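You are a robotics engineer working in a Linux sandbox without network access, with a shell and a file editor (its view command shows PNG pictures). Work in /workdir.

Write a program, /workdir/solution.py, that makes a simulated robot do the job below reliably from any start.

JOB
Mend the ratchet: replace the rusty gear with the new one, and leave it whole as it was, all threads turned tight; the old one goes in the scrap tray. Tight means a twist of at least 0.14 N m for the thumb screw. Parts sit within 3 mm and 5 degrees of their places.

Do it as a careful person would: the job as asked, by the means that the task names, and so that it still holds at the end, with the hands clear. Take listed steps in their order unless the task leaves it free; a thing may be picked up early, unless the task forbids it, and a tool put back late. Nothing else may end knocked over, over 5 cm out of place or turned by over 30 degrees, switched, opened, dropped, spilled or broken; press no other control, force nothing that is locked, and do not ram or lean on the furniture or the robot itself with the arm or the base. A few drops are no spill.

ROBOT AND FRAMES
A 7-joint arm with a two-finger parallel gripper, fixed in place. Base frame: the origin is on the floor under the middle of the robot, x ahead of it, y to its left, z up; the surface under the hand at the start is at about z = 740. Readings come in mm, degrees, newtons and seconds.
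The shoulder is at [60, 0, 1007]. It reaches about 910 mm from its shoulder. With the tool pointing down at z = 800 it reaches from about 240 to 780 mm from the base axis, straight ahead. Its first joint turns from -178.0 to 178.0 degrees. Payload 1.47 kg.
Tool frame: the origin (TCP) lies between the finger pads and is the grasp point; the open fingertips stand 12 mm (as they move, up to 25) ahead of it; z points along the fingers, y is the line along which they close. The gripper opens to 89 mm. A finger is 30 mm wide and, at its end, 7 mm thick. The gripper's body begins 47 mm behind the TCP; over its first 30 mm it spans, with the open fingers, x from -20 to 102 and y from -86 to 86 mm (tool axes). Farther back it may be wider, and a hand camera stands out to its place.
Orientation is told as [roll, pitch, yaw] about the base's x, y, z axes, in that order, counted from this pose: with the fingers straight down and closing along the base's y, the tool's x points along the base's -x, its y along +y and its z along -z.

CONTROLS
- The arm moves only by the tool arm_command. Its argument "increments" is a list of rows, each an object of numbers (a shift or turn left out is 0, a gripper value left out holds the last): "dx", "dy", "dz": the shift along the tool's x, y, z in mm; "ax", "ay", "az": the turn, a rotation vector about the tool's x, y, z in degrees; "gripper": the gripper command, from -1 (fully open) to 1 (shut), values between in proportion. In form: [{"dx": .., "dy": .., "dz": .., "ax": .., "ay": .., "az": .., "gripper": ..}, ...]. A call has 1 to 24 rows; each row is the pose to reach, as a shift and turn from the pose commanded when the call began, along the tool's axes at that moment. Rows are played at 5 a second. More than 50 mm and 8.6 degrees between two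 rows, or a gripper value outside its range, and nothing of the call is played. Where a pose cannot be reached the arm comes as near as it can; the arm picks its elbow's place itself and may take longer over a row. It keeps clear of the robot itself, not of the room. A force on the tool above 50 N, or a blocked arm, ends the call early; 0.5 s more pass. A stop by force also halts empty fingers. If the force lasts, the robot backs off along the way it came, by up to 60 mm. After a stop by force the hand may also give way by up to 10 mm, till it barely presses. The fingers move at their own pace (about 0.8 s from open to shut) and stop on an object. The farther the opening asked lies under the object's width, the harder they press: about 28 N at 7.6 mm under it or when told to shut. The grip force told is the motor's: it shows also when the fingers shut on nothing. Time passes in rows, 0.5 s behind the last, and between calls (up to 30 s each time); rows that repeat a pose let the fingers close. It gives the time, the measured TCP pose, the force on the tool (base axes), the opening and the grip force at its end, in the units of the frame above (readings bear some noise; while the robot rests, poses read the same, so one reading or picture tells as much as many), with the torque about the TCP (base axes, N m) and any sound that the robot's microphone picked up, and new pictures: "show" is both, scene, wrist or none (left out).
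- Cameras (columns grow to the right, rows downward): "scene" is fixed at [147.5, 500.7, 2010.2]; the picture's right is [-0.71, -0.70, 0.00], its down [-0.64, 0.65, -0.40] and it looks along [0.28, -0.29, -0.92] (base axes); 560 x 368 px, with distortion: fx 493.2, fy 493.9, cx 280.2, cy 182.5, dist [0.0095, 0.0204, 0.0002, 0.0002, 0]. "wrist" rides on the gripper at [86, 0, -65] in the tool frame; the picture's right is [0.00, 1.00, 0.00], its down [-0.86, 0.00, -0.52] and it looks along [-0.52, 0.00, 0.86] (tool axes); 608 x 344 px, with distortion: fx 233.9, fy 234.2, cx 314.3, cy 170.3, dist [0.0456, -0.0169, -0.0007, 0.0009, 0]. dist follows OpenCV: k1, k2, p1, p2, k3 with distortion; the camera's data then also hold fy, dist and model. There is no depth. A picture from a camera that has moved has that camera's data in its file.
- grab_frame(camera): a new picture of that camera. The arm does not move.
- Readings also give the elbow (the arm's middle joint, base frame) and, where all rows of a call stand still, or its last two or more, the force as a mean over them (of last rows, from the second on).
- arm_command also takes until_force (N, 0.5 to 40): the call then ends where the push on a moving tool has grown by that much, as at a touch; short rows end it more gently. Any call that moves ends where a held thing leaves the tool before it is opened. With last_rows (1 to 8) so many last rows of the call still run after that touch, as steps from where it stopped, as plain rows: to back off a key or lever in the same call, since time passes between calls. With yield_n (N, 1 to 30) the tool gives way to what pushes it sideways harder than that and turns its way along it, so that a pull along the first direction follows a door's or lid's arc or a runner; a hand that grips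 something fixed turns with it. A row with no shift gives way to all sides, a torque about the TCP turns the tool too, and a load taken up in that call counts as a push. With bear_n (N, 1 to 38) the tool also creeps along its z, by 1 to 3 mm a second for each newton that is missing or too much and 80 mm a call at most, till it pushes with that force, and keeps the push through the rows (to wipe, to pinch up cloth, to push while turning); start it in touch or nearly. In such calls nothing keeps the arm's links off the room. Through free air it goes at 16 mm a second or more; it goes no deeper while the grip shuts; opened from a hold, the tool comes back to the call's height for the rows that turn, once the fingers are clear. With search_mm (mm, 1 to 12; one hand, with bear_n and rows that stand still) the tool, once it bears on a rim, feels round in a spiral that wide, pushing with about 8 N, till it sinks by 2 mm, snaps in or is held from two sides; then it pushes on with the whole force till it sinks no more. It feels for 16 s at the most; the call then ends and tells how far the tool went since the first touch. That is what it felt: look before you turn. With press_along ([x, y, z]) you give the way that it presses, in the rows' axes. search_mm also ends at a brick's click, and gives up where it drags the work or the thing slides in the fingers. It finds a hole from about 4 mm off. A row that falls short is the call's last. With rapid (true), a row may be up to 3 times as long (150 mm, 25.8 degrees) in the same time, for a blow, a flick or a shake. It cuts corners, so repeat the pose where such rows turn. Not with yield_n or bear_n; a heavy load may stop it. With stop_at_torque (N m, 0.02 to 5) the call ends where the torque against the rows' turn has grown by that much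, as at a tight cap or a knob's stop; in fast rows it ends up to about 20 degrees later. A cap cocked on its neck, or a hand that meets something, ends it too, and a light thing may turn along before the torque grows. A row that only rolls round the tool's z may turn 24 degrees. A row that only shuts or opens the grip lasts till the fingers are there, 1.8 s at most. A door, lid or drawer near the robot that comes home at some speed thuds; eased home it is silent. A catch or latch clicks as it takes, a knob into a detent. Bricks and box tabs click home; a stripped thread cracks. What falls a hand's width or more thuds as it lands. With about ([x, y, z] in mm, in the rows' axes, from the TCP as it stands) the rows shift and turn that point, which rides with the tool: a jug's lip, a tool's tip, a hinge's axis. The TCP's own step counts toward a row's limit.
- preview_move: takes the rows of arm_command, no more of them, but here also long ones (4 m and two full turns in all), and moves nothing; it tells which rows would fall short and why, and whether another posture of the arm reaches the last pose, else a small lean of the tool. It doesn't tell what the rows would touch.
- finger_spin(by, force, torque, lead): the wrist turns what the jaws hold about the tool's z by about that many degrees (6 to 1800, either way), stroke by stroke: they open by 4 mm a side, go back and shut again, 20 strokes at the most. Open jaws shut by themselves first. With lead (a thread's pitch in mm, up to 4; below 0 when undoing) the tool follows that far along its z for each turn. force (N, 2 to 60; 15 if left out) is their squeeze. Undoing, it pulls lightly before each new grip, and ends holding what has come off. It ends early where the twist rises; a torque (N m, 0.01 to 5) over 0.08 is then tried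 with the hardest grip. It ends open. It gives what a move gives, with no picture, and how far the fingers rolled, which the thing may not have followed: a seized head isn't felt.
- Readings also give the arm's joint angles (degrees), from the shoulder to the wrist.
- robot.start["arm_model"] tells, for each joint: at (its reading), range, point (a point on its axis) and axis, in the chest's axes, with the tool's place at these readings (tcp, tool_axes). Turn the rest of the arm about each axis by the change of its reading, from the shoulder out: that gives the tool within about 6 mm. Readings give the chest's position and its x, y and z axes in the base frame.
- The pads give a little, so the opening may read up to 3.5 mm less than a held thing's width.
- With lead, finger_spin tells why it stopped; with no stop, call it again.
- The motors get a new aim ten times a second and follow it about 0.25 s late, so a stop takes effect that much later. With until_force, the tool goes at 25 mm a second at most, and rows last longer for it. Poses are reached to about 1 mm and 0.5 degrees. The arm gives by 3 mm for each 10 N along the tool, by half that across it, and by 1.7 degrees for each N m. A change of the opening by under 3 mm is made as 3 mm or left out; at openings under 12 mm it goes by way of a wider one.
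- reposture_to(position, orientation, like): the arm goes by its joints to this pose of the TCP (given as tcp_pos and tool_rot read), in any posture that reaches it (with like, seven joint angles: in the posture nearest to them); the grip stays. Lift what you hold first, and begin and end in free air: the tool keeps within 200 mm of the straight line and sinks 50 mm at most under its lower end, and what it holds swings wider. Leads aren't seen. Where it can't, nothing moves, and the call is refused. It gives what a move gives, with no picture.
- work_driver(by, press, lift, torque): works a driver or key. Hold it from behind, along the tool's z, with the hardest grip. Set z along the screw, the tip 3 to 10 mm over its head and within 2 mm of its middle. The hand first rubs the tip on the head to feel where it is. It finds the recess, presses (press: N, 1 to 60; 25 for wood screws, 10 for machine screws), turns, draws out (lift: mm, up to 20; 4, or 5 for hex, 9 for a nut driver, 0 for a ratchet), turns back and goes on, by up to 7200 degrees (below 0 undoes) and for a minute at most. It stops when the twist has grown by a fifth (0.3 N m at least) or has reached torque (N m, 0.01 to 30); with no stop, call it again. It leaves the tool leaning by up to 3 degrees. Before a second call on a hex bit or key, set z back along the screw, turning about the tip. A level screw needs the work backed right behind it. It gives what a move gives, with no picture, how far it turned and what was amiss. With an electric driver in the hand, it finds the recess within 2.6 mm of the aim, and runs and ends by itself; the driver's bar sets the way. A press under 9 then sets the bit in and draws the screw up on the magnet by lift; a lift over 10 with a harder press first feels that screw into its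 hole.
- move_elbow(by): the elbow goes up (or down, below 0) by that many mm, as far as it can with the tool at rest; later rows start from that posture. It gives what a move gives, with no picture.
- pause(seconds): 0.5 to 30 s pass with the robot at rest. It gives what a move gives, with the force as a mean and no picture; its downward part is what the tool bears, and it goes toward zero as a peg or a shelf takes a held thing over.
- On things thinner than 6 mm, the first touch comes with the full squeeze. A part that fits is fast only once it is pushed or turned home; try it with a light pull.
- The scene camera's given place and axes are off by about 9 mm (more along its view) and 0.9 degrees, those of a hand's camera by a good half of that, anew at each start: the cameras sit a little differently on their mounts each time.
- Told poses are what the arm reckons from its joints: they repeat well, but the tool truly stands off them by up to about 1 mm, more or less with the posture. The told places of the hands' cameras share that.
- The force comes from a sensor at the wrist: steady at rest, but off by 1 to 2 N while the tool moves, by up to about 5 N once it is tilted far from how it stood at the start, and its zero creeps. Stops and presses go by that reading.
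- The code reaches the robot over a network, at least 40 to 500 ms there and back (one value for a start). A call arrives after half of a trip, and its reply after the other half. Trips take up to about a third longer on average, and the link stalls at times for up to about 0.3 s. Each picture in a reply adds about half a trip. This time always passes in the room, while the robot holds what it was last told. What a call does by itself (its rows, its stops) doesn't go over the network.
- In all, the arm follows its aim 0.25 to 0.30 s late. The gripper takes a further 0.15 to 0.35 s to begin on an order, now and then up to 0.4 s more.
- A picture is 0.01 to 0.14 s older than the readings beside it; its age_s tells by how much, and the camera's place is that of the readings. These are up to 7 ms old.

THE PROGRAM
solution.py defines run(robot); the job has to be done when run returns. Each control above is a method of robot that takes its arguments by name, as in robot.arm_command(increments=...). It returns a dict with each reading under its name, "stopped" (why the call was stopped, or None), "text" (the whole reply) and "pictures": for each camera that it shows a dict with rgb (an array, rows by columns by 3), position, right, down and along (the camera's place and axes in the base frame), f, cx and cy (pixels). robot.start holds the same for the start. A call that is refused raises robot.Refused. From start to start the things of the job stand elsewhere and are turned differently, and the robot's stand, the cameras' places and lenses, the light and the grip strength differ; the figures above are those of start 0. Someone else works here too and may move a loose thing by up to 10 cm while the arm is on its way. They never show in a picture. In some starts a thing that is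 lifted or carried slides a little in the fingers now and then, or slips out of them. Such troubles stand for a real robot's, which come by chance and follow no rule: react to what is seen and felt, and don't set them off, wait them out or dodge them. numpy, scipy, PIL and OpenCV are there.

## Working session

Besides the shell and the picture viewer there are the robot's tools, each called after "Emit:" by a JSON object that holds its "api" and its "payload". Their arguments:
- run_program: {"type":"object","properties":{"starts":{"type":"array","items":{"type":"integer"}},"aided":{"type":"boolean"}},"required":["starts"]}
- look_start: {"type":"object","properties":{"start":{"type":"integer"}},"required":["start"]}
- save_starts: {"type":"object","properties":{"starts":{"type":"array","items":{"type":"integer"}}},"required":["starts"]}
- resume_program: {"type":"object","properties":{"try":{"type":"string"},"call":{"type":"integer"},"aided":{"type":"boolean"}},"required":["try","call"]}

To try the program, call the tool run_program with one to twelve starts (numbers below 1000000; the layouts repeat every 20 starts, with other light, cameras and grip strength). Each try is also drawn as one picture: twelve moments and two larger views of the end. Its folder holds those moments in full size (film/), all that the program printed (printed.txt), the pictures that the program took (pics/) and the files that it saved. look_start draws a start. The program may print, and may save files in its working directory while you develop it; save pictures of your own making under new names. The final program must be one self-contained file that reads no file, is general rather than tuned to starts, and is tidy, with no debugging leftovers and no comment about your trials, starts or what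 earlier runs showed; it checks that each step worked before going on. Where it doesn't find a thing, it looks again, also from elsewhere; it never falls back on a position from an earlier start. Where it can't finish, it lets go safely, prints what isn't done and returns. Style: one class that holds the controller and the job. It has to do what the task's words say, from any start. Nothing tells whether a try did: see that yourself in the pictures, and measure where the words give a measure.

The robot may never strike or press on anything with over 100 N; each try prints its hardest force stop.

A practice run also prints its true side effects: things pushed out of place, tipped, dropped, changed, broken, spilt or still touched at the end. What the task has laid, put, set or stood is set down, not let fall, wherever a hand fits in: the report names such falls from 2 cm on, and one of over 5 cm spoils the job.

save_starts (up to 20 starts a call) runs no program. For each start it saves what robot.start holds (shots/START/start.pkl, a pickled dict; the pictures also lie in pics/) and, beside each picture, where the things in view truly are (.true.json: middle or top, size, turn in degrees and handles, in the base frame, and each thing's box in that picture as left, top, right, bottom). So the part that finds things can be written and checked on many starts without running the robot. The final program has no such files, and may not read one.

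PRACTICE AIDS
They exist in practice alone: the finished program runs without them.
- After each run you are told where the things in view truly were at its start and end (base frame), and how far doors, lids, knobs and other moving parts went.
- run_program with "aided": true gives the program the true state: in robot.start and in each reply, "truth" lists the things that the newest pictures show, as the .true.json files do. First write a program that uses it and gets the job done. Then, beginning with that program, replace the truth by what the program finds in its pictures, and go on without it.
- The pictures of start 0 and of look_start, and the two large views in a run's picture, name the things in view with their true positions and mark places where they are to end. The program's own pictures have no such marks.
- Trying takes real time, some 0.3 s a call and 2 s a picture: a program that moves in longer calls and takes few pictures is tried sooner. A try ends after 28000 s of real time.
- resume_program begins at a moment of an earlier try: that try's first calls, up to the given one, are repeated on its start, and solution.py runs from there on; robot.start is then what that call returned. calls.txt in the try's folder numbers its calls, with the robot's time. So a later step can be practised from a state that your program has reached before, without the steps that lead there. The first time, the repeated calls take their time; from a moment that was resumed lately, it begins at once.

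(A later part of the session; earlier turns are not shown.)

```bash
cd /workdir && cat p3_job.py
```

```text
    def survey(self):
        self.find_ratchet()
        self.measure()
        for screw in self.screws:
            screw.pose, screw.foot = self.seat_of(screw), SCREW_SEAT
        self.cover.pose, self.cover.foot = self.ratchet, BODY_TOP
        self.old_gear.pose, self.old_gear.foot = self.ratchet, POCKET_FLOOR

    def seat_of(self, screw):
        return np.r_[placed(self.ratchet, (screw.seat, 0)), 0]

    def see_body(self):
        """Measures the open ratchet anew, as it has some play in its cradle."""
        view = self.look_at(self.ratchet, 115, self.along(), back=15)
        pose, share = fit_pose([view], BODY_EDGES, self.bench, self.ratchet)
        self.say('body', pose, share)
        if share < 0.6:
            raise RuntimeError("the ratchet's open head can't be made out")
        self.ratchet = pose

    # ------------------------------------------------------------ finding loose things

    def lookouts(self):
        """Pictures from high up that between them cover the bench round the ratchet."""
        for place in ((-20, -60), (-170, -70), (150, -130), (300, -130)):
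            yield self.look_at(placed(self.ratchet, place), 300, self.along())

    def spot(self, part, pose, foot):
        """Looks closely for a part near a pose, and notes where it stands. True if it is there."""
        view, level = self.look_at(pose, 115, self.along(), back=15), self.bench + foot
        fitted, share = fit_pose([view], part.edges, level, pose)
        self.say('spot', part.name, fitted, share)
        if share < 0.68:
            ground = GROUNDS.get(foot, BENCH)
            score, pose = match(view, part.sketch, level, pose, 70, 2, np.arange(0, part.period, 10), ground)
            _, pose = match(view, part.sketch, level, pose, 6, 1, pose[2] + np.arange(-6, 7, 3), ground)
            fitted, share = fit_pose([view], part.edges, level, pose)
            self.say('  or', score, fitted, share)
            self.tr(part)
            if score < 0.45 or share < part.share:
                return False
        part.pose, part.foot = fitted, foot
        self.tr(part)
        return True

    def locate(self, part):
        """Finds a part where it was last seen, else by looking all round."""
        if part.pose is not None and self.spot(part, part.pose, part.foot):
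            return
        for view in self.lookouts():
            found = search(view, part.sketch, self.bench, placed(self.ratchet, (40, -70)), 360, 2.5,
                           np.arange(0, part.period, 20), 45)
            self.say('locate', part.name, [(round(s, 2), within(self.ratchet, p[:2]).round()) for s, p in found[:3]])
            for score, pose in found[:2]:
                if score > 0.55 and self.spot(part, pose, 0):
                    return
        raise RuntimeError(f"{part.name} can't be found")

    def tray_in(self, view, centre, half, least):
        score, pose = search(view, TRAY_SKETCH, self.bench, centre, half, 4, np.arange(0, 180, 10), 90)[0]
        self.say('tray', score, pose)
        self.tr('scrap tray')
        return pose if score > least else None

    def locate_tray(self):
        for view in self.lookouts():
            self.tray = self.tray_in(view, placed(self.ratchet, (-100, -60)), 360, 0.45)
            if self.tray is not None:
                return
        raise RuntimeError("the scrap tray can't be found")

    def bare_place(self):
        """A place on the robot's side of the holder where nothing lies on the bench."""
        view = self.look_at(placed(self.ratchet, (270, -200)), 260, self.along())

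        def clutter(place):
            image, seen = plan_view(view, np.r_[place, self.ratchet[2]], (-75, -55), (90, 55), 3, self.bench)
            colours = shades(image)[seen]
            if seen.mean() < 0.8:
                return np.inf
            self.say('clutter', np.percentile(np.linalg.norm(colours - np.median(colours, 0), axis=1), 99))
            return max(12, np.percentile(np.linalg.norm(colours - np.median(colours, 0), axis=1), 99))

        return min(placed(self.ratchet, [(190, -210), (100, -210), (280, -210)]), key=clutter)

    # ------------------------------------------------------------ handling a part

    def fit_in_hand(self, view, part, guesses, spread=(3, 1.5, 3, 0.5, 4, 2)):
        """The part's foot and tilt in the hand's axes as a picture shows them, and how surely."""
        if part.held_edges is None:
            return guesses[0], 1.0
        hand = self.axes @ HAND

        def scene(x):
            return [(seen_from(view, self.tcp + hand @ x[:3], hand @ rotation(x[3:])), part.held_edges)]

        fits = [fit_edges(scene, guess, spread, (6, 4, 3, 2) if any(spread) else ()) for guess in guesses]
        pose, (share,) = max(fits, key=lambda fit: fit[1])
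        self.say('in hand', part.name, spread, pose, share)
        self.tr(part)
        return pose, share

    def reckon_hold(self, part):
        """The part's foot and tilt in the hand's axes, going by where both stand."""
        hand = self.axes @ HAND
        turn = self.yaw + 180 + wrap(part.pose[2] - self.yaw - 180, part.period)
        tilt = Rotation.from_matrix(hand.T @ rotation((0, 0, turn))).as_rotvec(degrees=True)
        return np.r_[(self.over(part.pose, part.foot) - self.tcp) @ hand, tilt]

    def reach_for(self, part, yaw):
        """Puts the open fingers round a part, and makes sure that it is between them."""
        self.travel(part.pose, part.foot + part.hold + 36, yaw, part.width + 17)
        if self.settle(self.over(part.pose, part.foot + part.hold), until_force=6):
            raise RuntimeError(f"the fingers met something on the way to {part.name}")
        self.held = self.reckon_hold(part)
        self.seen, share = self.fit_in_hand(self.look(), part, [self.held + (0, 0, z, 0, 0, 0) for z in (0, 3)])
        if share < 0.5 or np.linalg.norm((self.seen - self.held)[:2]) > 4:
            raise RuntimeError(f"{part.name} isn't where it was seen")

    def fetch(self, part):
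        """Finds a part and grips it from above."""
        if part is not self.old_gear or part.foot != POCKET_FLOOR:
            self.locate(part)
        behind = within(self.ratchet, part.pose[:2])[1] > 40
        yaw = self.along() - 45 * behind  # keeps the hand off the leaflet
        self.reach_for(part, yaw + wrap(part.pose[2] + 180 - yaw, part.period))
        self.grip(0)
        self.part = part
        self.check_grip()
        self.held[1] = self.seen[1] = 0
        self.seen, _ = self.fit_in_hand(self.look(), part, [self.seen])

    def check_grip(self):
        if abs(self.opening - self.part.width) > 4:
            raise RuntimeError(f"{self.part.name} isn't in the fingers")

    def check_hold(self):
        """Looks whether the held part has slid down or tilted, and allows for it if so."""
        self.check_grip()
        view, part = self.look(), self.part
        _, before = self.fit_in_hand(view, part, [self.seen], (0,) * 6)
        for tilts, spread in (((0,), (0.4, 0.4, 5, 0.1, 0.3, 0.5)), ((0, -8, 8), (3, 1, 4, 0.3, 4, 2))):
            if before < 0.68:
                guesses = [self.seen + (-tilt * part.hold / 90, 0, -slide, 0, tilt, 0)
                           for slide in (0, 4, 8) for tilt in tilts]
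                seen, share = self.fit_in_hand(view, part, guesses, spread)
                if share > max(before + 0.25, 0.6):
                    self.say('SLID', seen - self.seen)
                    self.held, self.seen = self.held + seen - self.seen, seen
                    return

    def pose_for(self, place, height, yaw):
        """The tool's place and axes that bring the held part's foot to a point.

        The part is upright there, unless the tool has to lean outward to reach so far.
        """
        foot = self.over(place, height)
        hand = tool_axes(yaw) @ HAND @ rotation(self.held[3:]).T
        lean = np.degrees(max(overreach(foot - hand @ self.held[:3]), 0) / WRIST_UP)
        hand = rotation(np.r_[turned(bearing(foot - SHOULDER)) @ (0, -lean), 0]) @ hand
        return foot - hand @ self.held[:3], hand @ HAND

    @property
    def foot(self):
        """The held part's foot: its place on the bench and its height."""
        return self.tcp + self.axes @ HAND @ self.held[:3] - (0, 0, self.bench)

    def lift(self):
        """Draws the held part straight up till it clears everything."""
        up = np.array([0, 0, 1.0])
        if self.move(self.aim + min(25, CLEAR - self.foot[2]) * up, step=5, until_force=12):
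            self.check_grip()
            raise RuntimeError(f"{self.part.name} doesn't come free")
        self.move(*self.pose_for(self.foot, CLEAR, self.yaw), step=15)
        self.check_grip()

    def carry(self, place, yaw, height):
        """Lifts the held part, takes it to a place and there down to a height."""
        self.lift()
        for level in (CLEAR, height):
            stopped = self.move(*self.pose_for(place, level, yaw), step=25, rest=1)
            self.check_hold()
            if stopped:
                raise RuntimeError(f"{self.part.name} met something on the way")

    def lower(self, place, yaw, height, force=4):
        """Lowers the held part gently toward a height till it touches; gives its foot's height then."""
        self.move(*self.pose_for(place, height - 6, yaw), step=2, until_force=force)
        self.check_grip()
        self.say('lowered', self.foot, height)
        self.tr(self.part)
        return self.foot[2]

    def insert(self, place, yaw, rim_height, seat):
        """Puts the held part into a hole, feeling for it if it lands on the rim."""
        self.carry(place, yaw, rim_height + 8)
        for reach in (2, 4, 5):
            self.settle(*self.pose_for(place, rim_height + 3, yaw), until_force=4)
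            if self.lower(place, yaw, seat) > rim_height - 2:
                self.play([(self.aim, self.aim_axes)] * 3, bear_n=8, search_mm=reach,
                          press_along=list(-self.aim_axes[2]))
                self.say('searched', self.foot)
                self.tr(self.part)
            elif self.foot[2] > seat + 2.5:
                self.lower(place, yaw, seat, force=6)
            self.check_grip()
            if self.foot[2] < rim_height - 3:
                return
            self.move(self.aim + (0, 0, 12), step=4)
            self.check_hold()
        raise RuntimeError(f"{self.part.name} doesn't go in")

    def release(self, foot):
        """Lets go of the part where it stands, and leaves it straight up."""
        part, self.part = self.part, None
        part.pose, part.foot = np.r_[self.foot[:2], self.yaw + 180 + self.held[5]], foot
        self.grip(part.width + 17)
        self.move(self.aim - 35 * self.aim_axes[:, 2])

    def free_hand(self):
        """After a trouble: puts back what the hand still holds, and leaves it open and clear."""
        part = self.part
        if part is not None and abs(self.opening - part.width) < 4:
            try:
                self.insert(part.pose, self.yaw, part.foot + 20, part.foot)
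            except RuntimeError:
                self.move(self.aim - (0, 0, self.foot[2] + 6), step=3, until_force=4)
            self.release(part.foot)
        elif part is not None:
            self.part, part.pose, part.foot = None, np.r_[self.foot[:2], self.yaw + 180], 0.0
            self.read(self.robot.pause(seconds=8))
        if self.height < 115:
            self.grip(max(self.opening, 38))
            self.rise(115, until_force=15)

    # ------------------------------------------------------------ the steps of the job

    def spin(self, screw, by, **options):
        """Turns a thumb screw down (or up, below 0) for a while; gives why it stopped."""
        if self.part is None:
            self.settle(self.over(screw.pose, SCREW_SEAT + screw.hold + 2), tool_axes(self.yaw))
        reply = self.read(self.robot.finger_spin(by=by, force=15, lead=PITCH * np.sign(by), **options))
        self.say('keys', [k for k in reply if 'roll' in k])
        screw.foot = np.clip(screw.foot - PITCH * reply["fingers rolled"] / 360, SCREW_SEAT, THREAD_START)
        return reply["stopped"] or ""

    def comes_out(self):
        """Pulls lightly at the gripped thumb screw. True if it follows."""
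        return not self.move(self.aim + (0, 0, 7), step=1, until_force=4)

    def unscrew(self, screw):
        """Undoes a thumb screw and holds it. The last turn is made with a light pull."""
        self.reach_for(screw, self.along())
        bias = self.seen - self.held
        for _ in range(4):
            left = 360 * (THREAD_START - screw.foot) / PITCH - 220
            if left > 90 and abs(self.opening - screw.width) > 4:
                self.spin(screw, -left)
        for _ in range(8):
            self.grip(screw.width + 12)
            self.settle(self.over(screw.pose, THREAD_START + screw.hold), tool_axes(self.along() - 30))
            self.grip(0)
            self.move(self.aim + (0, 0, 1.5), tool_axes(self.along() + 140))
            if self.comes_out():
                break
        else:
            raise RuntimeError(f"{screw.name} doesn't come out")
        self.part, screw.foot = screw, THREAD_START
        self.check_grip()
        guesses = [np.array([0, 0, -screw.hold - z, 0, 0, 0]) for z in (0, 3, 6)]
        self.seen, _ = self.fit_in_hand(self.look(), screw, guesses, (1.5, 1.5, 3, 0.5, 1, 0.1))
        self.held = self.seen - bias * (1, 1, 0, 0, 1, 0)

    def in_its_hole(self, screw):
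        return screw.foot > HOLDER_TOP and np.linalg.norm((screw.pose - self.seat_of(screw))[:2]) < 4

    def take_out(self, screw):
        """Undoes a thumb screw and stands it in the holder."""
        if self.in_its_hole(screw):
            self.unscrew(screw)
        else:
            self.fetch(screw)
        self.insert(placed(self.holder, (screw.hole, 0)), self.along(), HOLDER_TOP, HOLDER_TOP - THREAD)
        self.release(HOLDER_TOP - THREAD)
        if not self.spot(screw, screw.pose, screw.foot):
            raise RuntimeError(f"{screw.name} doesn't stand in the holder")

    def take_cover_off(self):
        place = self.bare_place()
        self.fetch(self.cover)
        self.carry(place, self.along(), 30)
        if self.lower(place, self.along(), 0) > 8:
            raise RuntimeError("something lies where the cover was to go")
        self.release(0)

    def scrap_old_gear(self):
        gear = self.old_gear
        self.locate_tray()
        self.fetch(gear)
        for _ in range(3):
            place = self.tray[:2] * (1 - np.clip(overreach(self.over(self.tray, CLEAR)), 0, 15) / 780)
            self.carry(place, self.along(), 40)
            tray = self.tray_in(self.look(), self.tray, 180, 0.36)
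            if tray is None or np.linalg.norm(tray[:2] - self.tray[:2]) < 20:
                break
            self.tray = tray
        if self.lower(place, self.along(), TRAY_FLOOR) > TRAY_FLOOR + 14:
            raise RuntimeError("the rusty gear doesn't reach the tray's floor")
        self.release(TRAY_FLOOR)
        self.check_scrapped()

    def check_scrapped(self):
        gear = self.old_gear
        self.locate_tray()
        if not self.spot(gear, gear.pose, gear.foot) or (
                np.abs(within(self.tray, gear.pose[:2])) > (50, 35)).any():
            raise RuntimeError("the rusty gear isn't in the tray")

    def fit_new_gear(self):
        gear = self.new_gear
        self.see_body()
        self.fetch(gear)
        self.insert(self.ratchet, self.along(), BODY_TOP, POCKET_FLOOR)
        self.release(POCKET_FLOOR)
        if not self.spot(gear, gear.pose, gear.foot) or np.linalg.norm((gear.pose - self.ratchet)[:2]) > 3:
            raise RuntimeError("the new gear doesn't sit in the ratchet")

    def fit_cover(self):
        cover, holes = self.cover, [(x, 0) for x in SCREW_PLACES]
        if cover.foot != BODY_TOP:
            self.see_body()
        self.fetch(cover)
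        self.carry(self.ratchet, self.along(), CLEAR - 2)
        for height in (GEAR_TOP, BODY_TOP + 3):
            self.settle(*self.pose_for(self.ratchet, height, self.along()), step=3, until_force=4)
        if self.lower(self.ratchet, self.along(), BODY_TOP) > BODY_TOP + 8:
            raise RuntimeError("the cover doesn't go on")
        self.release(BODY_TOP)
        if not self.spot(cover, self.ratchet, BODY_TOP):
            raise RuntimeError("the cover isn't on the ratchet")
        self.say('cover off by', (placed(cover.pose, holes) - placed(self.ratchet, holes)).ravel())
        if np.linalg.norm(placed(cover.pose, holes) - placed(self.ratchet, holes), axis=1).max() > 1.6:
            raise RuntimeError("the cover's holes aren't over the threads")

    def start_screw(self, screw):
        """Puts a thumb screw in and gives it the first turns."""
        self.fetch(screw)
        place = (self.seat_of(screw)[:2] + placed(self.cover.pose, (screw.seat, 0))) / 2
        self.insert(place, self.along(), BODY_TOP + PLATE, THREAD_START)
        screw.pose, screw.foot = self.seat_of(screw), THREAD_START
        self.spin(screw, 720, torque=TIGHT)
        self.part = None
        self.rise(115)

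    def tighten(self, screw):
        """Turns a thumb screw down till the twist is reached twice running."""
        self.reach_for(screw, self.along())
        stops = 0
        for _ in range(8):
            stop = self.spin(screw, 360 if stops else 1800, torque=TIGHT)
            stops = stops + 1 if "torque asked" in stop or "too hard" in stop else 0
            if stops == 2:
                break
        else:
            raise RuntimeError(f"{screw.name} doesn't come tight")
        screw.foot = SCREW_SEAT
        self.reach_for(screw, self.along())
        self.say('seated', self.seen - self.held)
        self.rise(115)

    def attempt(self, step, *parts):
        """Does a step, starting it anew after a trouble. True if it has worked."""
        for _ in range(4):
            try:
                step(*parts)
                self.say('DONE', step.__name__)
                self.state()
                return True
            except (RuntimeError, self.robot.Refused) as trouble:
                print(f"Trouble: {trouble}.")
                self.say('TROUBLE', step.__name__, trouble)
                self.state()
                self.free_hand()
        return False

    def mend(self):
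        inner, outer = self.screws
        steps = [("finding the ratchet", self.survey),
                 ("taking out the inner thumb screw", self.take_out, inner),
                 ("taking out the outer thumb screw", self.take_out, outer),
                 ("taking off the cover", self.take_cover_off),
                 ("putting the rusty gear in the scrap tray", self.scrap_old_gear),
                 ("fitting the new gear", self.fit_new_gear),
                 ("putting the cover on", self.fit_cover),
                 ("putting in the inner thumb screw", self.start_screw, inner),
                 ("putting in the outer thumb screw", self.start_screw, outer),
                 ("tightening the outer thumb screw", self.tighten, outer),
                 ("tightening the inner thumb screw", self.tighten, inner)]
        del steps[:self.first]
        while steps and self.attempt(*steps[0][1:]):
            steps.pop(0)
        self.rise(200)
        if steps:
            print("Not done: " + "; ".join(step[0] for step in steps) + ".")
        else:
            print("The ratchet is mended.")
```

```bash
cd /workdir && cat dev.py x.py b.sh lg.sh mont.py t6.py
```

```text
import pickle, time
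np.set_printoptions(precision=2, suppress=True, linewidth=220)
LOG = open('log.txt', 'w')
class Spy:
    def __init__(s, robot):
        s.r = robot; s.start = robot.start; s.Refused = robot.Refused; s.n = 0; s.truth = {}
        if 'wrist' not in (s.start.get('pictures') or {}): s.start = dict(s.start, pictures=robot.grab_frame(camera='wrist')['pictures'])
    def __getattr__(s, name):
        f = getattr(s.r, name)
        def call(**k):
            t0 = time.time(); r = f(**k); s.n += 1
            if r.get('truth'):
                seen = {}
                for t in r['truth']:
                    if 'centre' in t: seen.setdefault(t['name'], []).append((t['centre'], t.get('yaw'), t.get('tilt')))
                s.truth.update(seen)
            if 'tcp_pos' in r:
                a = {x: y for x, y in k.items() if x not in ('increments', 'position', 'orientation', 'like')}
                extra = [l for l in r['text'].split('\n') if not l.startswith(('time_s', 'tcp_pos', 'tool_rot', 'wrist_', 'gripper_', 'joint', 'elbow', 'chest', 'mean force'))]
                extra = [l.replace('the force on the tool changed by as much as was asked', 'TOUCH').replace("; the commanded pose now lies on the row's line, as far along as the tool got", '') for l in extra]
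                print(f"    #{s.n} {name} {len(k.get('increments', []))} {a} t{r['time_s']} {r['tcp_pos']} {r['tool_rot']} F{r['wrist_force']} T{r['wrist_torque'][2]} w{r['gripper_width']}/{r['gripper_force']} j{r['joint angles'][2]},{r['joint angles'][6]} e{r['elbow'][2]:.0f} ({time.time()-t0:.0f}s)", *extra, file=LOG, flush=True)
            return r
        return call
class Dev(RatchetMender):
    shots = []
    first = 0
    def free_hand(self):
        lost = self.part is not None and abs(self.opening - self.part.width) >= 4
        p = self.part
        if lost: self.look('lost'); self.tr(p)
        super().free_hand()
        if lost: self.look('lost2'); self.tr(p)
    def say(self, *a):
        print(f"[{self.robot.n}]", *[round(x, 2) if isinstance(x, float) else x for x in a], file=LOG, flush=True)
    def tr(self, *names):
        for n in names:
            if not isinstance(n, str): n = {'the cover': 'cover plate', 'the rusty gear': 'rusty gear', 'the new gear': 'new gear'}.get(n.name, 'thumb screw')
            if self.robot.truth: self.say('   TRUTH', n, self.robot.truth.get(n))
    def picture(self):
        r = self.robot.grab_frame(camera="wrist"); d = dict(r['pictures']['wrist'])
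        d.update(name=f"{self.robot.n} {self.label}", w=self.opening, mount=self.mount.copy(), bench=self.bench, truth=r.get('truth'), ratchet=self.ratchet, held=self.held)
        self.shots.append(d)
        return d
    def look(self, name=''):
        import sys
        self.label = name or ' '.join(sys._getframe(k).f_code.co_name for k in (1, 2))
        v = super().look(); self.shots[-1].update(tcp=self.tcp, axes=self.axes)
        return v
    def peek(self, p):
        self.look('peek'); self.tr(p)
    def state(self):
        r = lambda v: np.round(v, 3).tolist() if isinstance(v, (np.ndarray, np.floating)) else v
        st = {k: r(getattr(self, k)) for k in ('mount', 'bench', 'ratchet', 'holder', 'tray', 'held', 'seen')}
        st['parts'] = [(r(getattr(p, 'pose', None)), r(getattr(p, 'foot', 0))) for p in self.parts()]
        st['part'] = [i for i, p in enumerate(self.parts()) if p is self.part]
        self.say('STATE', st)
    def load(self, run, call):
        lines = [l for l in open(f'/workdir/runs/{run}/log.txt') if l.startswith(f'[{call}] STATE')]
        self.restore(eval(lines[0].split('STATE')[1]))
    def parts(self): return self.screws + [self.cover, self.old_gear, self.new_gear]
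    def restore(self, d):
        A = lambda v: np.array(v) if isinstance(v, list) else v
        for k, v in d.items():
            if k == 'parts':
                for p, (pose, foot) in zip(self.parts(), v): p.pose, p.foot = A(pose), foot
            elif k == 'threaded':
                pass
            elif k == 'part': self.part = self.parts()[v[0]] if v else None
            else: setattr(self, k, A(v))
def run(robot):
    m = Dev(Spy(robot))
    try:
        experiment(m)
    except Exception as e:
        import traceback; traceback.print_exc(file=LOG); print('FAILED', repr(e))
    finally:
        m.state(); pickle.dump(m.shots, open('shots.pkl', 'wb')); LOG.flush()
NAMES={'the cover': 'cover plate', 'the rusty gear': 'rusty gear', 'the new gear': 'new gear'}
def drop(m,target,rng,lo=0.0,hi=1.0):
    part=m.part; m.lift()
    goal,axes=m.pose_for(target,CLEAR,m.yaw); start=m.aim.copy()
    n=int(np.linalg.norm(goal-start)/25)+1; k=int(rng.uniform(lo,hi)*n)
    rows=[]
    for i in range(1,n+1):
        sh=m.aim_axes.T@((goal-start)*i/n)
        rows.append(dict(dx=float(sh[0]),dy=float(sh[1]),dz=float(sh[2]),gripper=1.0 if i<k-2 else float(1-2*(part.width+5)/FULL_OPENING)))
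    m.read(m.robot.arm_command(increments=rows[:24])); m.part=None
    m.read(m.robot.pause(seconds=8))
    name=NAMES.get(part.name,'thumb screw'); m.robot.truth.pop(name,None)
    for v in m.lookouts(): m.shots[-1]['name']+=' far '+part.name
    T=m.robot.truth.get(name) or []
    if name=='thumb screw': T=[t for t in T if all(np.linalg.norm(np.array(t[0][:2])-q)>3 for q in m.others)] or T
    m.say('DROP',part.name,T,[within(m.ratchet,t[0][:2]).round() for t in T])
    if T:
        p=np.array(T[0][0]); m.others.append(p[:2])
        for q in (1,2,3):
            m.look_at(p,130,m.along(q),back=35); m.shots[-1]['name']+=' near '+part.name; m.shots[-1]['target']=T[0]
def experiment(m):
    rng=np.random.default_rng(int(abs(m.tcp[0]*1000+m.tcp[1]*10)))
    m.survey(); m.state()
    m.others=[m.seat_of(m.screws[1])[:2]]
    for s in m.screws:
        m.unscrew(s); drop(m,placed(m.holder,(s.hole,0)),rng,0.25,1)
    m.state()
    m.fetch(m.cover); drop(m,placed(m.ratchet,(190,-210)),rng,0.1,0.8)
    m.locate_tray()
    m.fetch(m.old_gear); drop(m,m.tray,rng,0.2,1)
    m.fetch(m.new_gear); drop(m,m.ratchet,rng,0.7,1.3)
cat p1_head.py p2_ctrl.py p3_job.py dev.py x.py > solution.py; python3 -c "import solution"; date
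grep -v STATE runs/$1/log.txt | awk -v a=${2:-0} -v b=${3:-9999} '{n=$1; gsub(/[^0-9]/,"",n); if (n+0>=a && n+0<=b) print}' | sed -e "s/finger_spin 0 {'force': 15, /SPIN /" -e 's/arm_command/A/' -e 's/the twist at the wrist rose to the torque asked for/TWIST/' -e "s/, 'lead': -*1.0//" -e "s/, 'torque': 0.2//" -e 's/it has come off its thread and is still held/OFF/' -e 's/fingers rolled/r/' -e "s/'until_force'/uf/" -e 's/ ([0-9]*s)//' -e 's/   TRUTH/T/' -e 's/thumb screw/scr/' -e 's/\.0\b//g' | grep -v "  before" | cut -c1-${4:-210}
import sys,pickle,cv2,numpy as np
def mont(ims,cols,out,sc=1):
    ims=[cv2.resize(i,None,fx=sc,fy=sc,interpolation=cv2.INTER_CUBIC) if sc!=1 else i for i in ims]
    h=max(i.shape[0] for i in ims); w=max(i.shape[1] for i in ims)
    rows=(len(ims)+cols-1)//cols
    M=np.zeros((rows*h,cols*w,3),np.uint8)
    for k,i in enumerate(ims): M[k//cols*h:k//cols*h+i.shape[0],k%cols*w:k%cols*w+i.shape[1]]=i
    cv2.imwrite(out,M[...,::-1])
if __name__=='__main__':
    S=pickle.load(open(sys.argv[1]+'/shots.pkl','rb'))
    idx=[int(i) for i in sys.argv[2].split(',')] if sys.argv[2]!='all' else range(len(S))
    ims=[]
    for i in idx:
        im=np.ascontiguousarray(S[i]['rgb']).copy(); cv2.putText(im,f"{i} {S[i]['name']}",(4,12),0,0.4,(255,255,0),1); ims.append(im)
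    mont(ims,int(sys.argv[3]),'v/m.png',float(sys.argv[4]))
from p1_head import *
from mont import mont
from t4 import overlay
import pickle
np.set_printoptions(precision=2,suppress=True,linewidth=200)
UP=np.diag([1.,-1,-1])
def seen_from(view,place,axes):
    return SimpleNamespace(**{**vars(view),'place':(view.place-place)@axes,'axes':axes.T@view.axes})
def near(e,c=0.3): return e[e[:,3]>c]
def V(d,hide=True):
    v=mounted(make_view(d),d['mount'])
    return hide_fingers(v,d['tcp'],d['axes'],d['w']) if hide else v
def inh(v,d,x):
    G=d['axes']@UP
    return seen_from(v,d['tcp']+G@x[:3],G@Rotation.from_rotvec(x[3:6],degrees=True).as_matrix())
def screw(p):
    return np.vstack([rim(disc(0,0,p[0],60),40,40),near(rim(disc(0,0,p[1],60),p[2],40),.45),near(rim(disc(0,0,p[3],60),p[4],30),.1),near(rim(disc(0,0,p[5],60),0,20),.1)])
if __name__=='__main__':
  ims=[]
  for r in ('runs/008_start13','runs/008_start2','runs/008_start3'):
    S=pickle.load(open(r+'/shots.pkl','rb'))
    for i in (10,11,17,18):
        d=S[i]; v=V(d,False)
        tz=[t for t in d['truth'] if t['name']=='thumb screw' and t['centre'][2]>815][0]
        z=tz['foot_top_z'][0]-d['tcp'][2]
        g=np.r_[0,0,z,0,0,0,9.6,10.3,26,6.5,12,3]
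        x,sh=fit_edges(lambda x:[(inh(v,d,x),screw(x[6:]))],g,np.r_[3,1,.3,.3,3,.1,1,1,5,2,.3,.3],(6,4,3,2))
        print(r,i,round(z,1),x,np.round(sh,2),tz['tilt'])
        ims.append(overlay(inh(v,d,x),screw(x[6:]),50,4))
  mont(ims,4,'v/m.png')
```

```bash
cd /workdir && cp x.py x_drop.py && cat > solution.py <<'E'
def run(robot):
    r = robot.finger_spin(by=30, force=15, lead=1.0)
    print({k: v for k, v in r.items() if k not in ('text', 'pictures')})
    print(r['text'])
E
```

```text
(no output)
```

Emit:
{"api": "run_program", "payload": {"starts": [0], "aided": true}}

```text
start 0: the program ran to its end; ended at 3 s after 1 calls; force stops 0; side effects: none; picture: runs/020_start0/film.png
truly, at the start (base frame, mm): new gear middle [524.0, 116.0, 767.0], turned 5.0 degrees; cover plate middle [630.0, 183.0, 785.0], turned -90.0 degrees; thumb screw middle [630.0, 232.0, 791.0], turned -90.0 degrees; thumb screw middle [630.0, 138.0, 791.0], turned -90.0 degrees; rusty gear middle [630.0, 190.0, 786.0], turned -90.0 degrees; scrap tray top [462.0, 342.0, 744.0], turned 152.0 degrees; scrap tray middle [462.0, 342.0, 752.0], turned 152.0 degrees; ratchet body middle [630.0, 17.0, 765.0], turned -90.0 degrees
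truly, at the end (base frame, mm): new gear middle [524.0, 116.0, 767.0], turned 5.0 degrees; cover plate middle [630.0, 183.0, 785.0], turned -90.0 degrees; thumb screw middle [630.0, 232.0, 791.0], turned -90.0 degrees; thumb screw middle [630.0, 138.0, 791.0], turned -90.0 degrees; rusty gear middle [630.0, 190.0, 786.0], turned -90.0 degrees; scrap tray top [462.0, 342.0, 744.0], turned 152.0 degrees; scrap tray middle [462.0, 342.0, 752.0], turned 152.0 degrees; ratchet body middle [630.0, 17.0, 765.0], turned -90.0 degrees
{'stopped': 'the jaws are shut, and hold nothing', 'time_s': 3.1, 'tcp_pos': [362.9, 146.6, 1103.2], 'tool_rot': [0.0, 0.0, -0.1], 'wrist_force': [0.0, -0.1, 0.0], 'mean force': [-0.02, -0.01, 0.01], 'wrist_torque': [0.01, 0.0, 0.0], 'gripper_width': 0.0, 'gripper_force': 20.0, 'joint angles': [57.4, -30.0, -22.9, 119.9, -11.2, 88.2, -142.2], 'elbow': [21.0, -99.0, 1285.2], 'chest position': [0.1, 0.0, 1007.0], 'chest axes': [[1.0, 0.0, 0.0], [0.0, 1.0, 0.0], [0.0, 0.0, 1.0]], 'fingers rolled': 0.0, 'strokes': 0, 'truth': [{'name': 'new gear', 'centre': [524.0, 116.0, 767.0], 'size': [44.0, 44.0, 55.0], 'yaw': 5.0, 'tilt': 0, 'foot_top_z': [740.0, 795.0]}, {'name': 'cover plate', 'centre': [630.0, 183.0, 785.0], 'size': [121.0, 66.0, 15.0], 'yaw': -90.0, 'tilt': 0, 'foot_top_z': [778.0, 793.0]}, {'name': 'thumb screw', 'centre': [630.0, 232.0, 791.0], 'size': [21.0, 21.0, 40.0], 'yaw': -90.0, 'tilt': 0, 'foot_top_z': [771.0, 811.0]}, {'name': 'thumb screw', 'centre': [630.0, 138.0, 791.0], 'size': [21.0, 21.0, 40.0], 'yaw': -90.0, 'tilt': 0, 'foot_top_z': [771.0, 811.0]}, {'name': 'rusty gear', 'centre': [630.0, 190.0, 786.0], 'size': [44.0, 44.0, 55.0], 'yaw': -90.0, 'tilt': 0, 'foot_top_z': [759.0, 814.0]}, {'name': 'scrap tray', 'top': [462.0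, 342.0, 744.0], 'size': [134.0, 104.0], 'yaw': 152.0}, {'name': 'scrap tray', 'centre': [462.0, 342.0, 752.0], 'size': [140.0, 110.0, 25.0], 'yaw': 152.0, 'tilt': 0, 'foot_top_z': [740.0, 765.0]}, {'name': 'ratchet body', 'centre': [630.0, 17.0, 765.0], 'size': [453.0, 66.0, 26.0], 'yaw': -90.0, 'tilt': 0, 'foot_top_z': [752.0, 778.0]}]}
time_s: 3.1
tcp_pos: [362.9, 146.6, 1103.2]
tool_rot: [0.0, 0.0, -0.1]
wrist_force: [0.0, -0.1, 0.0]
mean force: [-0.02, -0.01, 0.01]
wrist_torque: [0.01, 0.0, 0.0]
gripper_width: 0.0
gripper_force: 20.0
joint angles: [57.4, -30.0, -22.9, 119.9, -11.2, 88.2, -142.2]
elbow: [21.0, -99.0, 1285.2]
chest position: [0.1, 0.0, 1007.0]
chest axes: [[1.0, 0.0, 0.0], [0.0, 1.0, 0.0], [0.0, 0.0, 1.0]]
fingers rolled: 0.0
strokes: 0
stopped: the jaws are shut, and hold nothing
```

```bash
cd /workdir && sed -i "/self.say('keys'/d" p3_job.py && sh b.sh
```

```text
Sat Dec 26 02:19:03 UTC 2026
```

Emit:
{"api": "run_program", "payload": {"starts": [20,21,22,23,24,25,26,27,29,30,31,32], "aided": true}}

```text
start 20: the program ran to its end; ended at 65 s after 35 calls; force stops 0; side effects: none; picture: runs/021_start20/film.png
truly, at the start (base frame, mm): new gear middle [524.0, 116.0, 767.0], turned 5.0 degrees; cover plate middle [630.0, 182.0, 785.0], turned -90.0 degrees; thumb screw middle [630.0, 232.0, 791.0], turned -90.0 degrees; thumb screw middle [630.0, 138.0, 791.0], turned -90.0 degrees; rusty gear middle [630.0, 190.0, 786.0], turned -90.0 degrees; scrap tray top [462.0, 342.0, 744.0], turned 152.0 degrees; scrap tray middle [462.0, 342.0, 752.0], turned 152.0 degrees; ratchet body middle [630.0, 17.0, 765.0], turned -90.0 degrees
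truly, at the end (base frame, mm): new gear middle [524.0, 116.0, 767.0], turned 5.0 degrees; cover plate middle [630.0, 182.0, 785.0], turned -90.0 degrees; thumb screw middle [630.0, 232.0, 791.0], turned -90.0 degrees; thumb screw middle [630.0, 138.0, 791.0], turned -90.0 degrees; rusty gear middle [630.0, 190.0, 786.0], turned -90.0 degrees; scrap tray top [462.0, 342.0, 744.0], turned 152.0 degrees; ratchet body middle [630.0, 17.0, 765.0], turned -90.0 degrees; ratchet leaflet middle [826.0, 38.0, 873.0], turned -92.0 degrees; scrap tray middle [462.0, 342.0, 752.0], turned 152.0 degrees
FAILED Refused('-1940.0 is not a number from -1800 to 1800')

start 21: the program ran to its end; ended at 71 s after 34 calls; force stops 0; side effects: none; picture: runs/021_start21/film.png
truly, at the start (base frame, mm): new gear middle [484.0, 71.0, 767.0], turned 70.0 degrees; cover plate middle [680.0, -68.0, 785.0], turned -90.0 degrees; thumb screw middle [680.0, -18.0, 791.0], turned -90.0 degrees; thumb screw middle [680.0, -112.0, 791.0], turned -90.0 degrees; rusty gear middle [680.0, -60.0, 786.0], turned -90.0 degrees; scrap tray top [730.0, 140.0, 744.0], turned -90.0 degrees
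truly, at the end (base frame, mm): new gear middle [484.0, 71.0, 767.0], turned 70.0 degrees; cover plate middle [680.0, -68.0, 785.0], turned -90.0 degrees; thumb screw middle [680.0, -18.0, 791.0], turned -90.0 degrees; thumb screw middle [680.0, -112.0, 791.0], turned -90.0 degrees; rusty gear middle [680.0, -60.0, 786.0], turned -90.0 degrees; scrap tray top [730.0, 140.0, 744.0], turned -90.0 degrees; ratchet body middle [680.0, -233.0, 765.0], turned -90.0 degrees; ratchet leaflet middle [872.0, -170.0, 873.0], turned -91.0 degrees; scrap tray middle [730.0, 140.0, 752.0], turned -90.0 degrees
FAILED Refused('-1940.0 is not a number from -1800 to 1800')

start 22: the program ran to its end; ended at 64 s after 40 calls; force stops 0; side effects: none; picture: runs/021_start22/film.png
truly, at the start (base frame, mm): new gear middle [469.0, 134.0, 767.0], turned -24.0 degrees; cover plate middle [680.0, 32.0, 785.0], turned -90.0 degrees; thumb screw middle [680.0, 82.0, 791.0], turned -90.0 degrees; thumb screw middle [680.0, -12.0, 791.0], turned -90.0 degrees; rusty gear middle [680.0, 40.0, 786.0], turned -90.0 degrees; scrap tray top [692.0, 228.0, 744.0], turned -64.0 degrees; ratchet body middle [680.0, -133.0, 765.0], turned -90.0 degrees
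truly, at the end (base frame, mm): new gear middle [469.0, 134.0, 767.0], turned -24.0 degrees; cover plate middle [680.0, 32.0, 785.0], turned -90.0 degrees; thumb screw middle [680.0, 82.0, 791.0], turned -90.0 degrees; thumb screw middle [680.0, -12.0, 791.0], turned -90.0 degrees; rusty gear middle [680.0, 40.0, 786.0], turned -90.0 degrees; scrap tray top [692.0, 228.0, 744.0], turned -64.0 degrees; ratchet body middle [680.0, -133.0, 765.0], turned -90.0 degrees; ratchet leaflet middle [884.0, -134.0, 873.0], turned -86.0 degrees; scrap tray middle [692.0, 228.0, 752.0], turned -64.0 degrees
FAILED Refused('-1940.0 is not a number from -1800 to 1800')

start 23: the program ran to its end; ended at 64 s after 34 calls; force stops 0; side effects: none; picture: runs/021_start23/film.png
truly, at the start (base frame, mm): new gear middle [504.0, 154.0, 767.0], turned 48.0 degrees; cover plate middle [630.0, 83.0, 785.0], turned -90.0 degrees; thumb screw middle [630.0, 132.0, 791.0], turned -90.0 degrees; thumb screw middle [630.0, 38.0, 791.0], turned -90.0 degrees; rusty gear middle [630.0, 90.0, 786.0], turned -90.0 degrees; scrap tray top [680.0, 290.0, 744.0], turned -90.0 degrees
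truly, at the end (base frame, mm): new gear middle [504.0, 154.0, 767.0], turned 48.0 degrees; cover plate middle [630.0, 83.0, 785.0], turned -90.0 degrees; thumb screw middle [630.0, 132.0, 791.0], turned -90.0 degrees; thumb screw middle [630.0, 38.0, 791.0], turned -90.0 degrees; rusty gear middle [630.0, 90.0, 786.0], turned -90.0 degrees; scrap tray top [680.0, 290.0, 744.0], turned -90.0 degrees; ratchet body middle [630.0, -83.0, 765.0], turned -90.0 degrees; ratchet leaflet middle [875.0, -40.0, 873.0], turned -88.0 degrees; scrap tray middle [680.0, 290.0, 752.0], turned -90.0 degrees
FAILED Refused('-1940.0 is not a number from -1800 to 1800')

start 24: the program ran to its end; ended at 55 s after 34 calls; force stops 0; side effects: none; picture: runs/021_start24/film.png
truly, at the start (base frame, mm): new gear middle [718.0, 36.0, 767.0], turned -22.0 degrees; cover plate middle [630.0, 83.0, 785.0], turned -90.0 degrees; thumb screw middle [630.0, 132.0, 791.0], turned -90.0 degrees; thumb screw middle [630.0, 38.0, 791.0], turned -90.0 degrees; rusty gear middle [630.0, 90.0, 786.0], turned -90.0 degrees; scrap tray top [680.0, 290.0, 744.0], turned -90.0 degrees; ratchet body middle [630.0, -83.0, 765.0], turned -90.0 degrees
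truly, at the end (base frame, mm): new gear middle [718.0, 36.0, 767.0], turned -22.0 degrees; cover plate middle [630.0, 83.0, 785.0], turned -90.0 degrees; thumb screw middle [630.0, 132.0, 791.0], turned -90.0 degrees; thumb screw middle [630.0, 38.0, 791.0], turned -90.0 degrees; rusty gear middle [630.0, 90.0, 786.0], turned -90.0 degrees; scrap tray top [680.0, 290.0, 744.0], turned -90.0 degrees; ratchet body middle [630.0, -83.0, 765.0], turned -90.0 degrees; ratchet leaflet middle [869.0, -31.0, 873.0], turned -90.0 degrees; scrap tray middle [680.0, 290.0, 752.0], turned -90.0 degrees
FAILED Refused('-1940.0 is not a number from -1800 to 1800')

start 25: the program ran to its end; ended at 60 s after 34 calls; force stops 0; side effects: none; picture: runs/021_start25/film.png
truly, at the start (base frame, mm): new gear middle [616.0, 75.0, 767.0], turned 131.0 degrees; cover plate middle [730.0, -68.0, 785.0], turned -90.0 degrees; thumb screw middle [730.0, -18.0, 791.0], turned -90.0 degrees; thumb screw middle [730.0, -112.0, 791.0], turned -90.0 degrees; rusty gear middle [730.0, -60.0, 786.0], turned -90.0 degrees; scrap tray top [780.0, 140.0, 744.0], turned -90.0 degrees
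truly, at the end (base frame, mm): new gear middle [616.0, 75.0, 767.0], turned 131.0 degrees; cover plate middle [730.0, -68.0, 785.0], turned -90.0 degrees; thumb screw middle [730.0, -18.0, 791.0], turned -90.0 degrees; thumb screw middle [730.0, -112.0, 791.0], turned -90.0 degrees; rusty gear middle [730.0, -60.0, 786.0], turned -90.0 degrees; scrap tray top [780.0, 140.0, 744.0], turned -90.0 degrees; ratchet body middle [730.0, -233.0, 765.0], turned -90.0 degrees; ratchet leaflet middle [952.0, -210.0, 873.0], turned -87.0 degrees; scrap tray middle [780.0, 140.0, 752.0], turned -90.0 degrees
FAILED Refused('-1940.0 is not a number from -1800 to 1800')

start 26: the program ran to its end; ended at 67 s after 37 calls; force stops 0; side effects: none; picture: runs/021_start26/film.png
truly, at the start (base frame, mm): new gear middle [519.0, 190.0, 767.0], turned 131.0 degrees; cover plate middle [630.0, 33.0, 785.0], turned -90.0 degrees; thumb screw middle [630.0, 82.0, 791.0], turned -90.0 degrees; thumb screw middle [630.0, -12.0, 791.0], turned -90.0 degrees; rusty gear middle [630.0, 40.0, 786.0], turned -90.0 degrees; scrap tray top [680.0, 240.0, 744.0], turned -90.0 degrees; ratchet body middle [630.0, -133.0, 765.0], turned -90.0 degrees
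truly, at the end (base frame, mm): new gear middle [519.0, 190.0, 767.0], turned 131.0 degrees; cover plate middle [630.0, 33.0, 785.0], turned -90.0 degrees; thumb screw middle [630.0, 82.0, 791.0], turned -90.0 degrees; thumb screw middle [630.0, -12.0, 791.0], turned -90.0 degrees; rusty gear middle [630.0, 40.0, 786.0], turned -90.0 degrees; scrap tray top [680.0, 240.0, 744.0], turned -90.0 degrees; ratchet body middle [630.0, -133.0, 765.0], turned -90.0 degrees; ratchet leaflet middle [876.0, -54.0, 873.0], turned -91.0 degrees; scrap tray middle [680.0, 240.0, 752.0], turned -90.0 degrees
FAILED Refused('-1940.0 is not a number from -1800 to 1800')

start 27: the program ran to its end; ended at 73 s after 38 calls; force stops 0; side effects: none; picture: runs/021_start27/film.png
truly, at the start (base frame, mm): new gear middle [503.0, 244.0, 767.0], turned -126.0 degrees; cover plate middle [630.0, 83.0, 785.0], turned -90.0 degrees; thumb screw middle [630.0, 132.0, 791.0], turned -90.0 degrees; thumb screw middle [630.0, 38.0, 791.0], turned -90.0 degrees; rusty gear middle [630.0, 90.0, 786.0], turned -90.0 degrees; scrap tray top [680.0, 290.0, 744.0], turned -90.0 degrees
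truly, at the end (base frame, mm): new gear middle [503.0, 244.0, 767.0], turned -126.0 degrees; cover plate middle [630.0, 83.0, 785.0], turned -90.0 degrees; thumb screw middle [630.0, 132.0, 791.0], turned -90.0 degrees; thumb screw middle [630.0, 38.0, 791.0], turned -90.0 degrees; rusty gear middle [630.0, 90.0, 786.0], turned -90.0 degrees; scrap tray top [680.0, 290.0, 744.0], turned -90.0 degrees; ratchet body middle [630.0, -83.0, 765.0], turned -90.0 degrees; ratchet leaflet middle [866.0, -51.0, 873.0], turned -88.0 degrees; scrap tray middle [680.0, 290.0, 752.0], turned -90.0 degrees
FAILED Refused('-1940.0 is not a number from -1800 to 1800')

start 29: the program ran to its end; ended at 70 s after 40 calls; force stops 0; side effects: none; picture: runs/021_start29/film.png
truly, at the start (base frame, mm): new gear middle [507.0, 171.0, 767.0], turned 15.0 degrees; cover plate middle [630.0, 83.0, 785.0], turned -90.0 degrees; thumb screw middle [630.0, 132.0, 791.0], turned -90.0 degrees; thumb screw middle [630.0, 38.0, 791.0], turned -90.0 degrees; rusty gear middle [630.0, 90.0, 786.0], turned -90.0 degrees; scrap tray top [626.0, 225.0, 744.0], turned 5.0 degrees; ratchet body middle [630.0, -83.0, 765.0], turned -90.0 degrees; ratchet leaflet middle [860.0, 29.0, 873.0], turned -94.0 degrees; scrap tray middle [626.0, 225.0, 752.0], turned 5.0 degrees
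truly, at the end (base frame, mm): new gear middle [507.0, 171.0, 767.0], turned 15.0 degrees; cover plate middle [630.0, 83.0, 785.0], turned -90.0 degrees; thumb screw middle [630.0, 132.0, 791.0], turned -90.0 degrees; thumb screw middle [630.0, 38.0, 791.0], turned -90.0 degrees; rusty gear middle [630.0, 90.0, 786.0], turned -90.0 degrees; scrap tray top [626.0, 225.0, 744.0], turned 5.0 degrees; ratchet body middle [630.0, -83.0, 765.0], turned -90.0 degrees; scrap tray middle [626.0, 225.0, 752.0], turned 5.0 degrees; ratchet leaflet middle [860.0, 29.0, 873.0], turned -94.0 degrees
FAILED Refused('-1940.0 is not a number from -1800 to 1800')

start 30: the program ran to its end; ended at 68 s after 37 calls; force stops 0; side effects: none; picture: runs/021_start30/film.png
truly, at the start (base frame, mm): new gear middle [467.0, 33.0, 767.0], turned -47.0 degrees; cover plate middle [630.0, -67.0, 785.0], turned -90.0 degrees; thumb screw middle [630.0, -18.0, 791.0], turned -90.0 degrees; thumb screw middle [630.0, -112.0, 791.0], turned -90.0 degrees; rusty gear middle [630.0, -60.0, 786.0], turned -90.0 degrees; scrap tray top [591.0, 90.0, 744.0], turned -6.0 degrees; scrap tray middle [591.0, 90.0, 752.0], turned -6.0 degrees; ratchet body middle [630.0, -233.0, 765.0], turned -90.0 degrees
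truly, at the end (base frame, mm): new gear middle [467.0, 33.0, 767.0], turned -47.0 degrees; cover plate middle [630.0, -67.0, 785.0], turned -90.0 degrees; thumb screw middle [630.0, -18.0, 791.0], turned -90.0 degrees; thumb screw middle [630.0, -112.0, 791.0], turned -90.0 degrees; rusty gear middle [630.0, -60.0, 786.0], turned -90.0 degrees; scrap tray top [591.0, 90.0, 744.0], turned -6.0 degrees; ratchet body middle [630.0, -233.0, 765.0], turned -90.0 degrees; ratchet leaflet middle [840.0, -80.0, 873.0], turned -97.0 degrees; scrap tray middle [591.0, 90.0, 752.0], turned -6.0 degrees
FAILED Refused('-1940.0 is not a number from -1800 to 1800')

start 31: the program ran to its end; ended at 67 s after 40 calls; force stops 0; side effects: none; picture: runs/021_start31/film.png
truly, at the start (base frame, mm): new gear middle [497.0, 44.0, 767.0], turned -33.0 degrees; cover plate middle [630.0, -17.0, 785.0], turned -90.0 degrees; thumb screw middle [630.0, 32.0, 791.0], turned -90.0 degrees; thumb screw middle [630.0, -62.0, 791.0], turned -90.0 degrees; rusty gear middle [630.0, -10.0, 786.0], turned -90.0 degrees; scrap tray top [680.0, 190.0, 744.0], turned -90.0 degrees
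truly, at the end (base frame, mm): new gear middle [497.0, 44.0, 767.0], turned -33.0 degrees; cover plate middle [630.0, -17.0, 785.0], turned -90.0 degrees; thumb screw middle [630.0, 32.0, 791.0], turned -90.0 degrees; thumb screw middle [630.0, -62.0, 791.0], turned -90.0 degrees; rusty gear middle [630.0, -10.0, 786.0], turned -90.0 degrees; scrap tray top [680.0, 190.0, 744.0], turned -90.0 degrees; ratchet body middle [630.0, -183.0, 765.0], turned -90.0 degrees; ratchet leaflet middle [854.0, -151.0, 873.0], turned -94.0 degrees; scrap tray middle [680.0, 190.0, 752.0], turned -90.0 degrees
FAILED Refused('-1940.0 is not a number from -1800 to 1800')

start 32: the program ran to its end; ended at 71 s after 38 calls; force stops 0; side effects: none; picture: runs/021_start32/film.png
truly, at the start (base frame, mm): new gear middle [549.0, 211.0, 767.0], turned 146.0 degrees; cover plate middle [630.0, -17.0, 785.0], turned -90.0 degrees; thumb screw middle [630.0, 32.0, 791.0], turned -90.0 degrees; thumb screw middle [630.0, -62.0, 791.0], turned -90.0 degrees; rusty gear middle [630.0, -10.0, 786.0], turned -90.0 degrees; scrap tray top [680.0, 190.0, 744.0], turned -90.0 degrees; scrap tray middle [680.0, 190.0, 752.0], turned -90.0 degrees; yellow t-shirt middle [673.0, 430.0, 772.0], its own corners (two of the hem, then the upper outer ends) [[594.0, 425.0, 741.0], [666.0, 434.0, 741.0], [722.0, 331.0, 741.0], [618.0, 506.0, 741.0]], the middle of its top edge [756.0, 407.0, 745.0], 20% lying open
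truly, at the end (base frame, mm): new gear middle [549.0, 211.0, 767.0], turned 146.0 degrees; cover plate middle [630.0, -17.0, 785.0], turned -90.0 degrees; thumb screw middle [630.0, 32.0, 791.0], turned -90.0 degrees; thumb screw middle [630.0, -62.0, 791.0], turned -90.0 degrees; rusty gear middle [630.0, -10.0, 786.0], turned -90.0 degrees; scrap tray top [680.0, 190.0, 744.0], turned -90.0 degrees; ratchet body middle [630.0, -183.0, 765.0], turned -90.0 degrees; ratchet leaflet middle [855.0, -162.0, 873.0], turned -86.0 degrees; scrap tray middle [680.0, 190.0, 752.0], turned -90.0 degrees
FAILED Refused('-1940.0 is not a number from -1800 to 1800')
```

```bash
cd /workdir && sed -i "s/self.spin(screw, -left)/self.spin(screw, -min(left, 1800))/" p3_job.py && sh b.sh
```

```text
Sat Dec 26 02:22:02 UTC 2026
```

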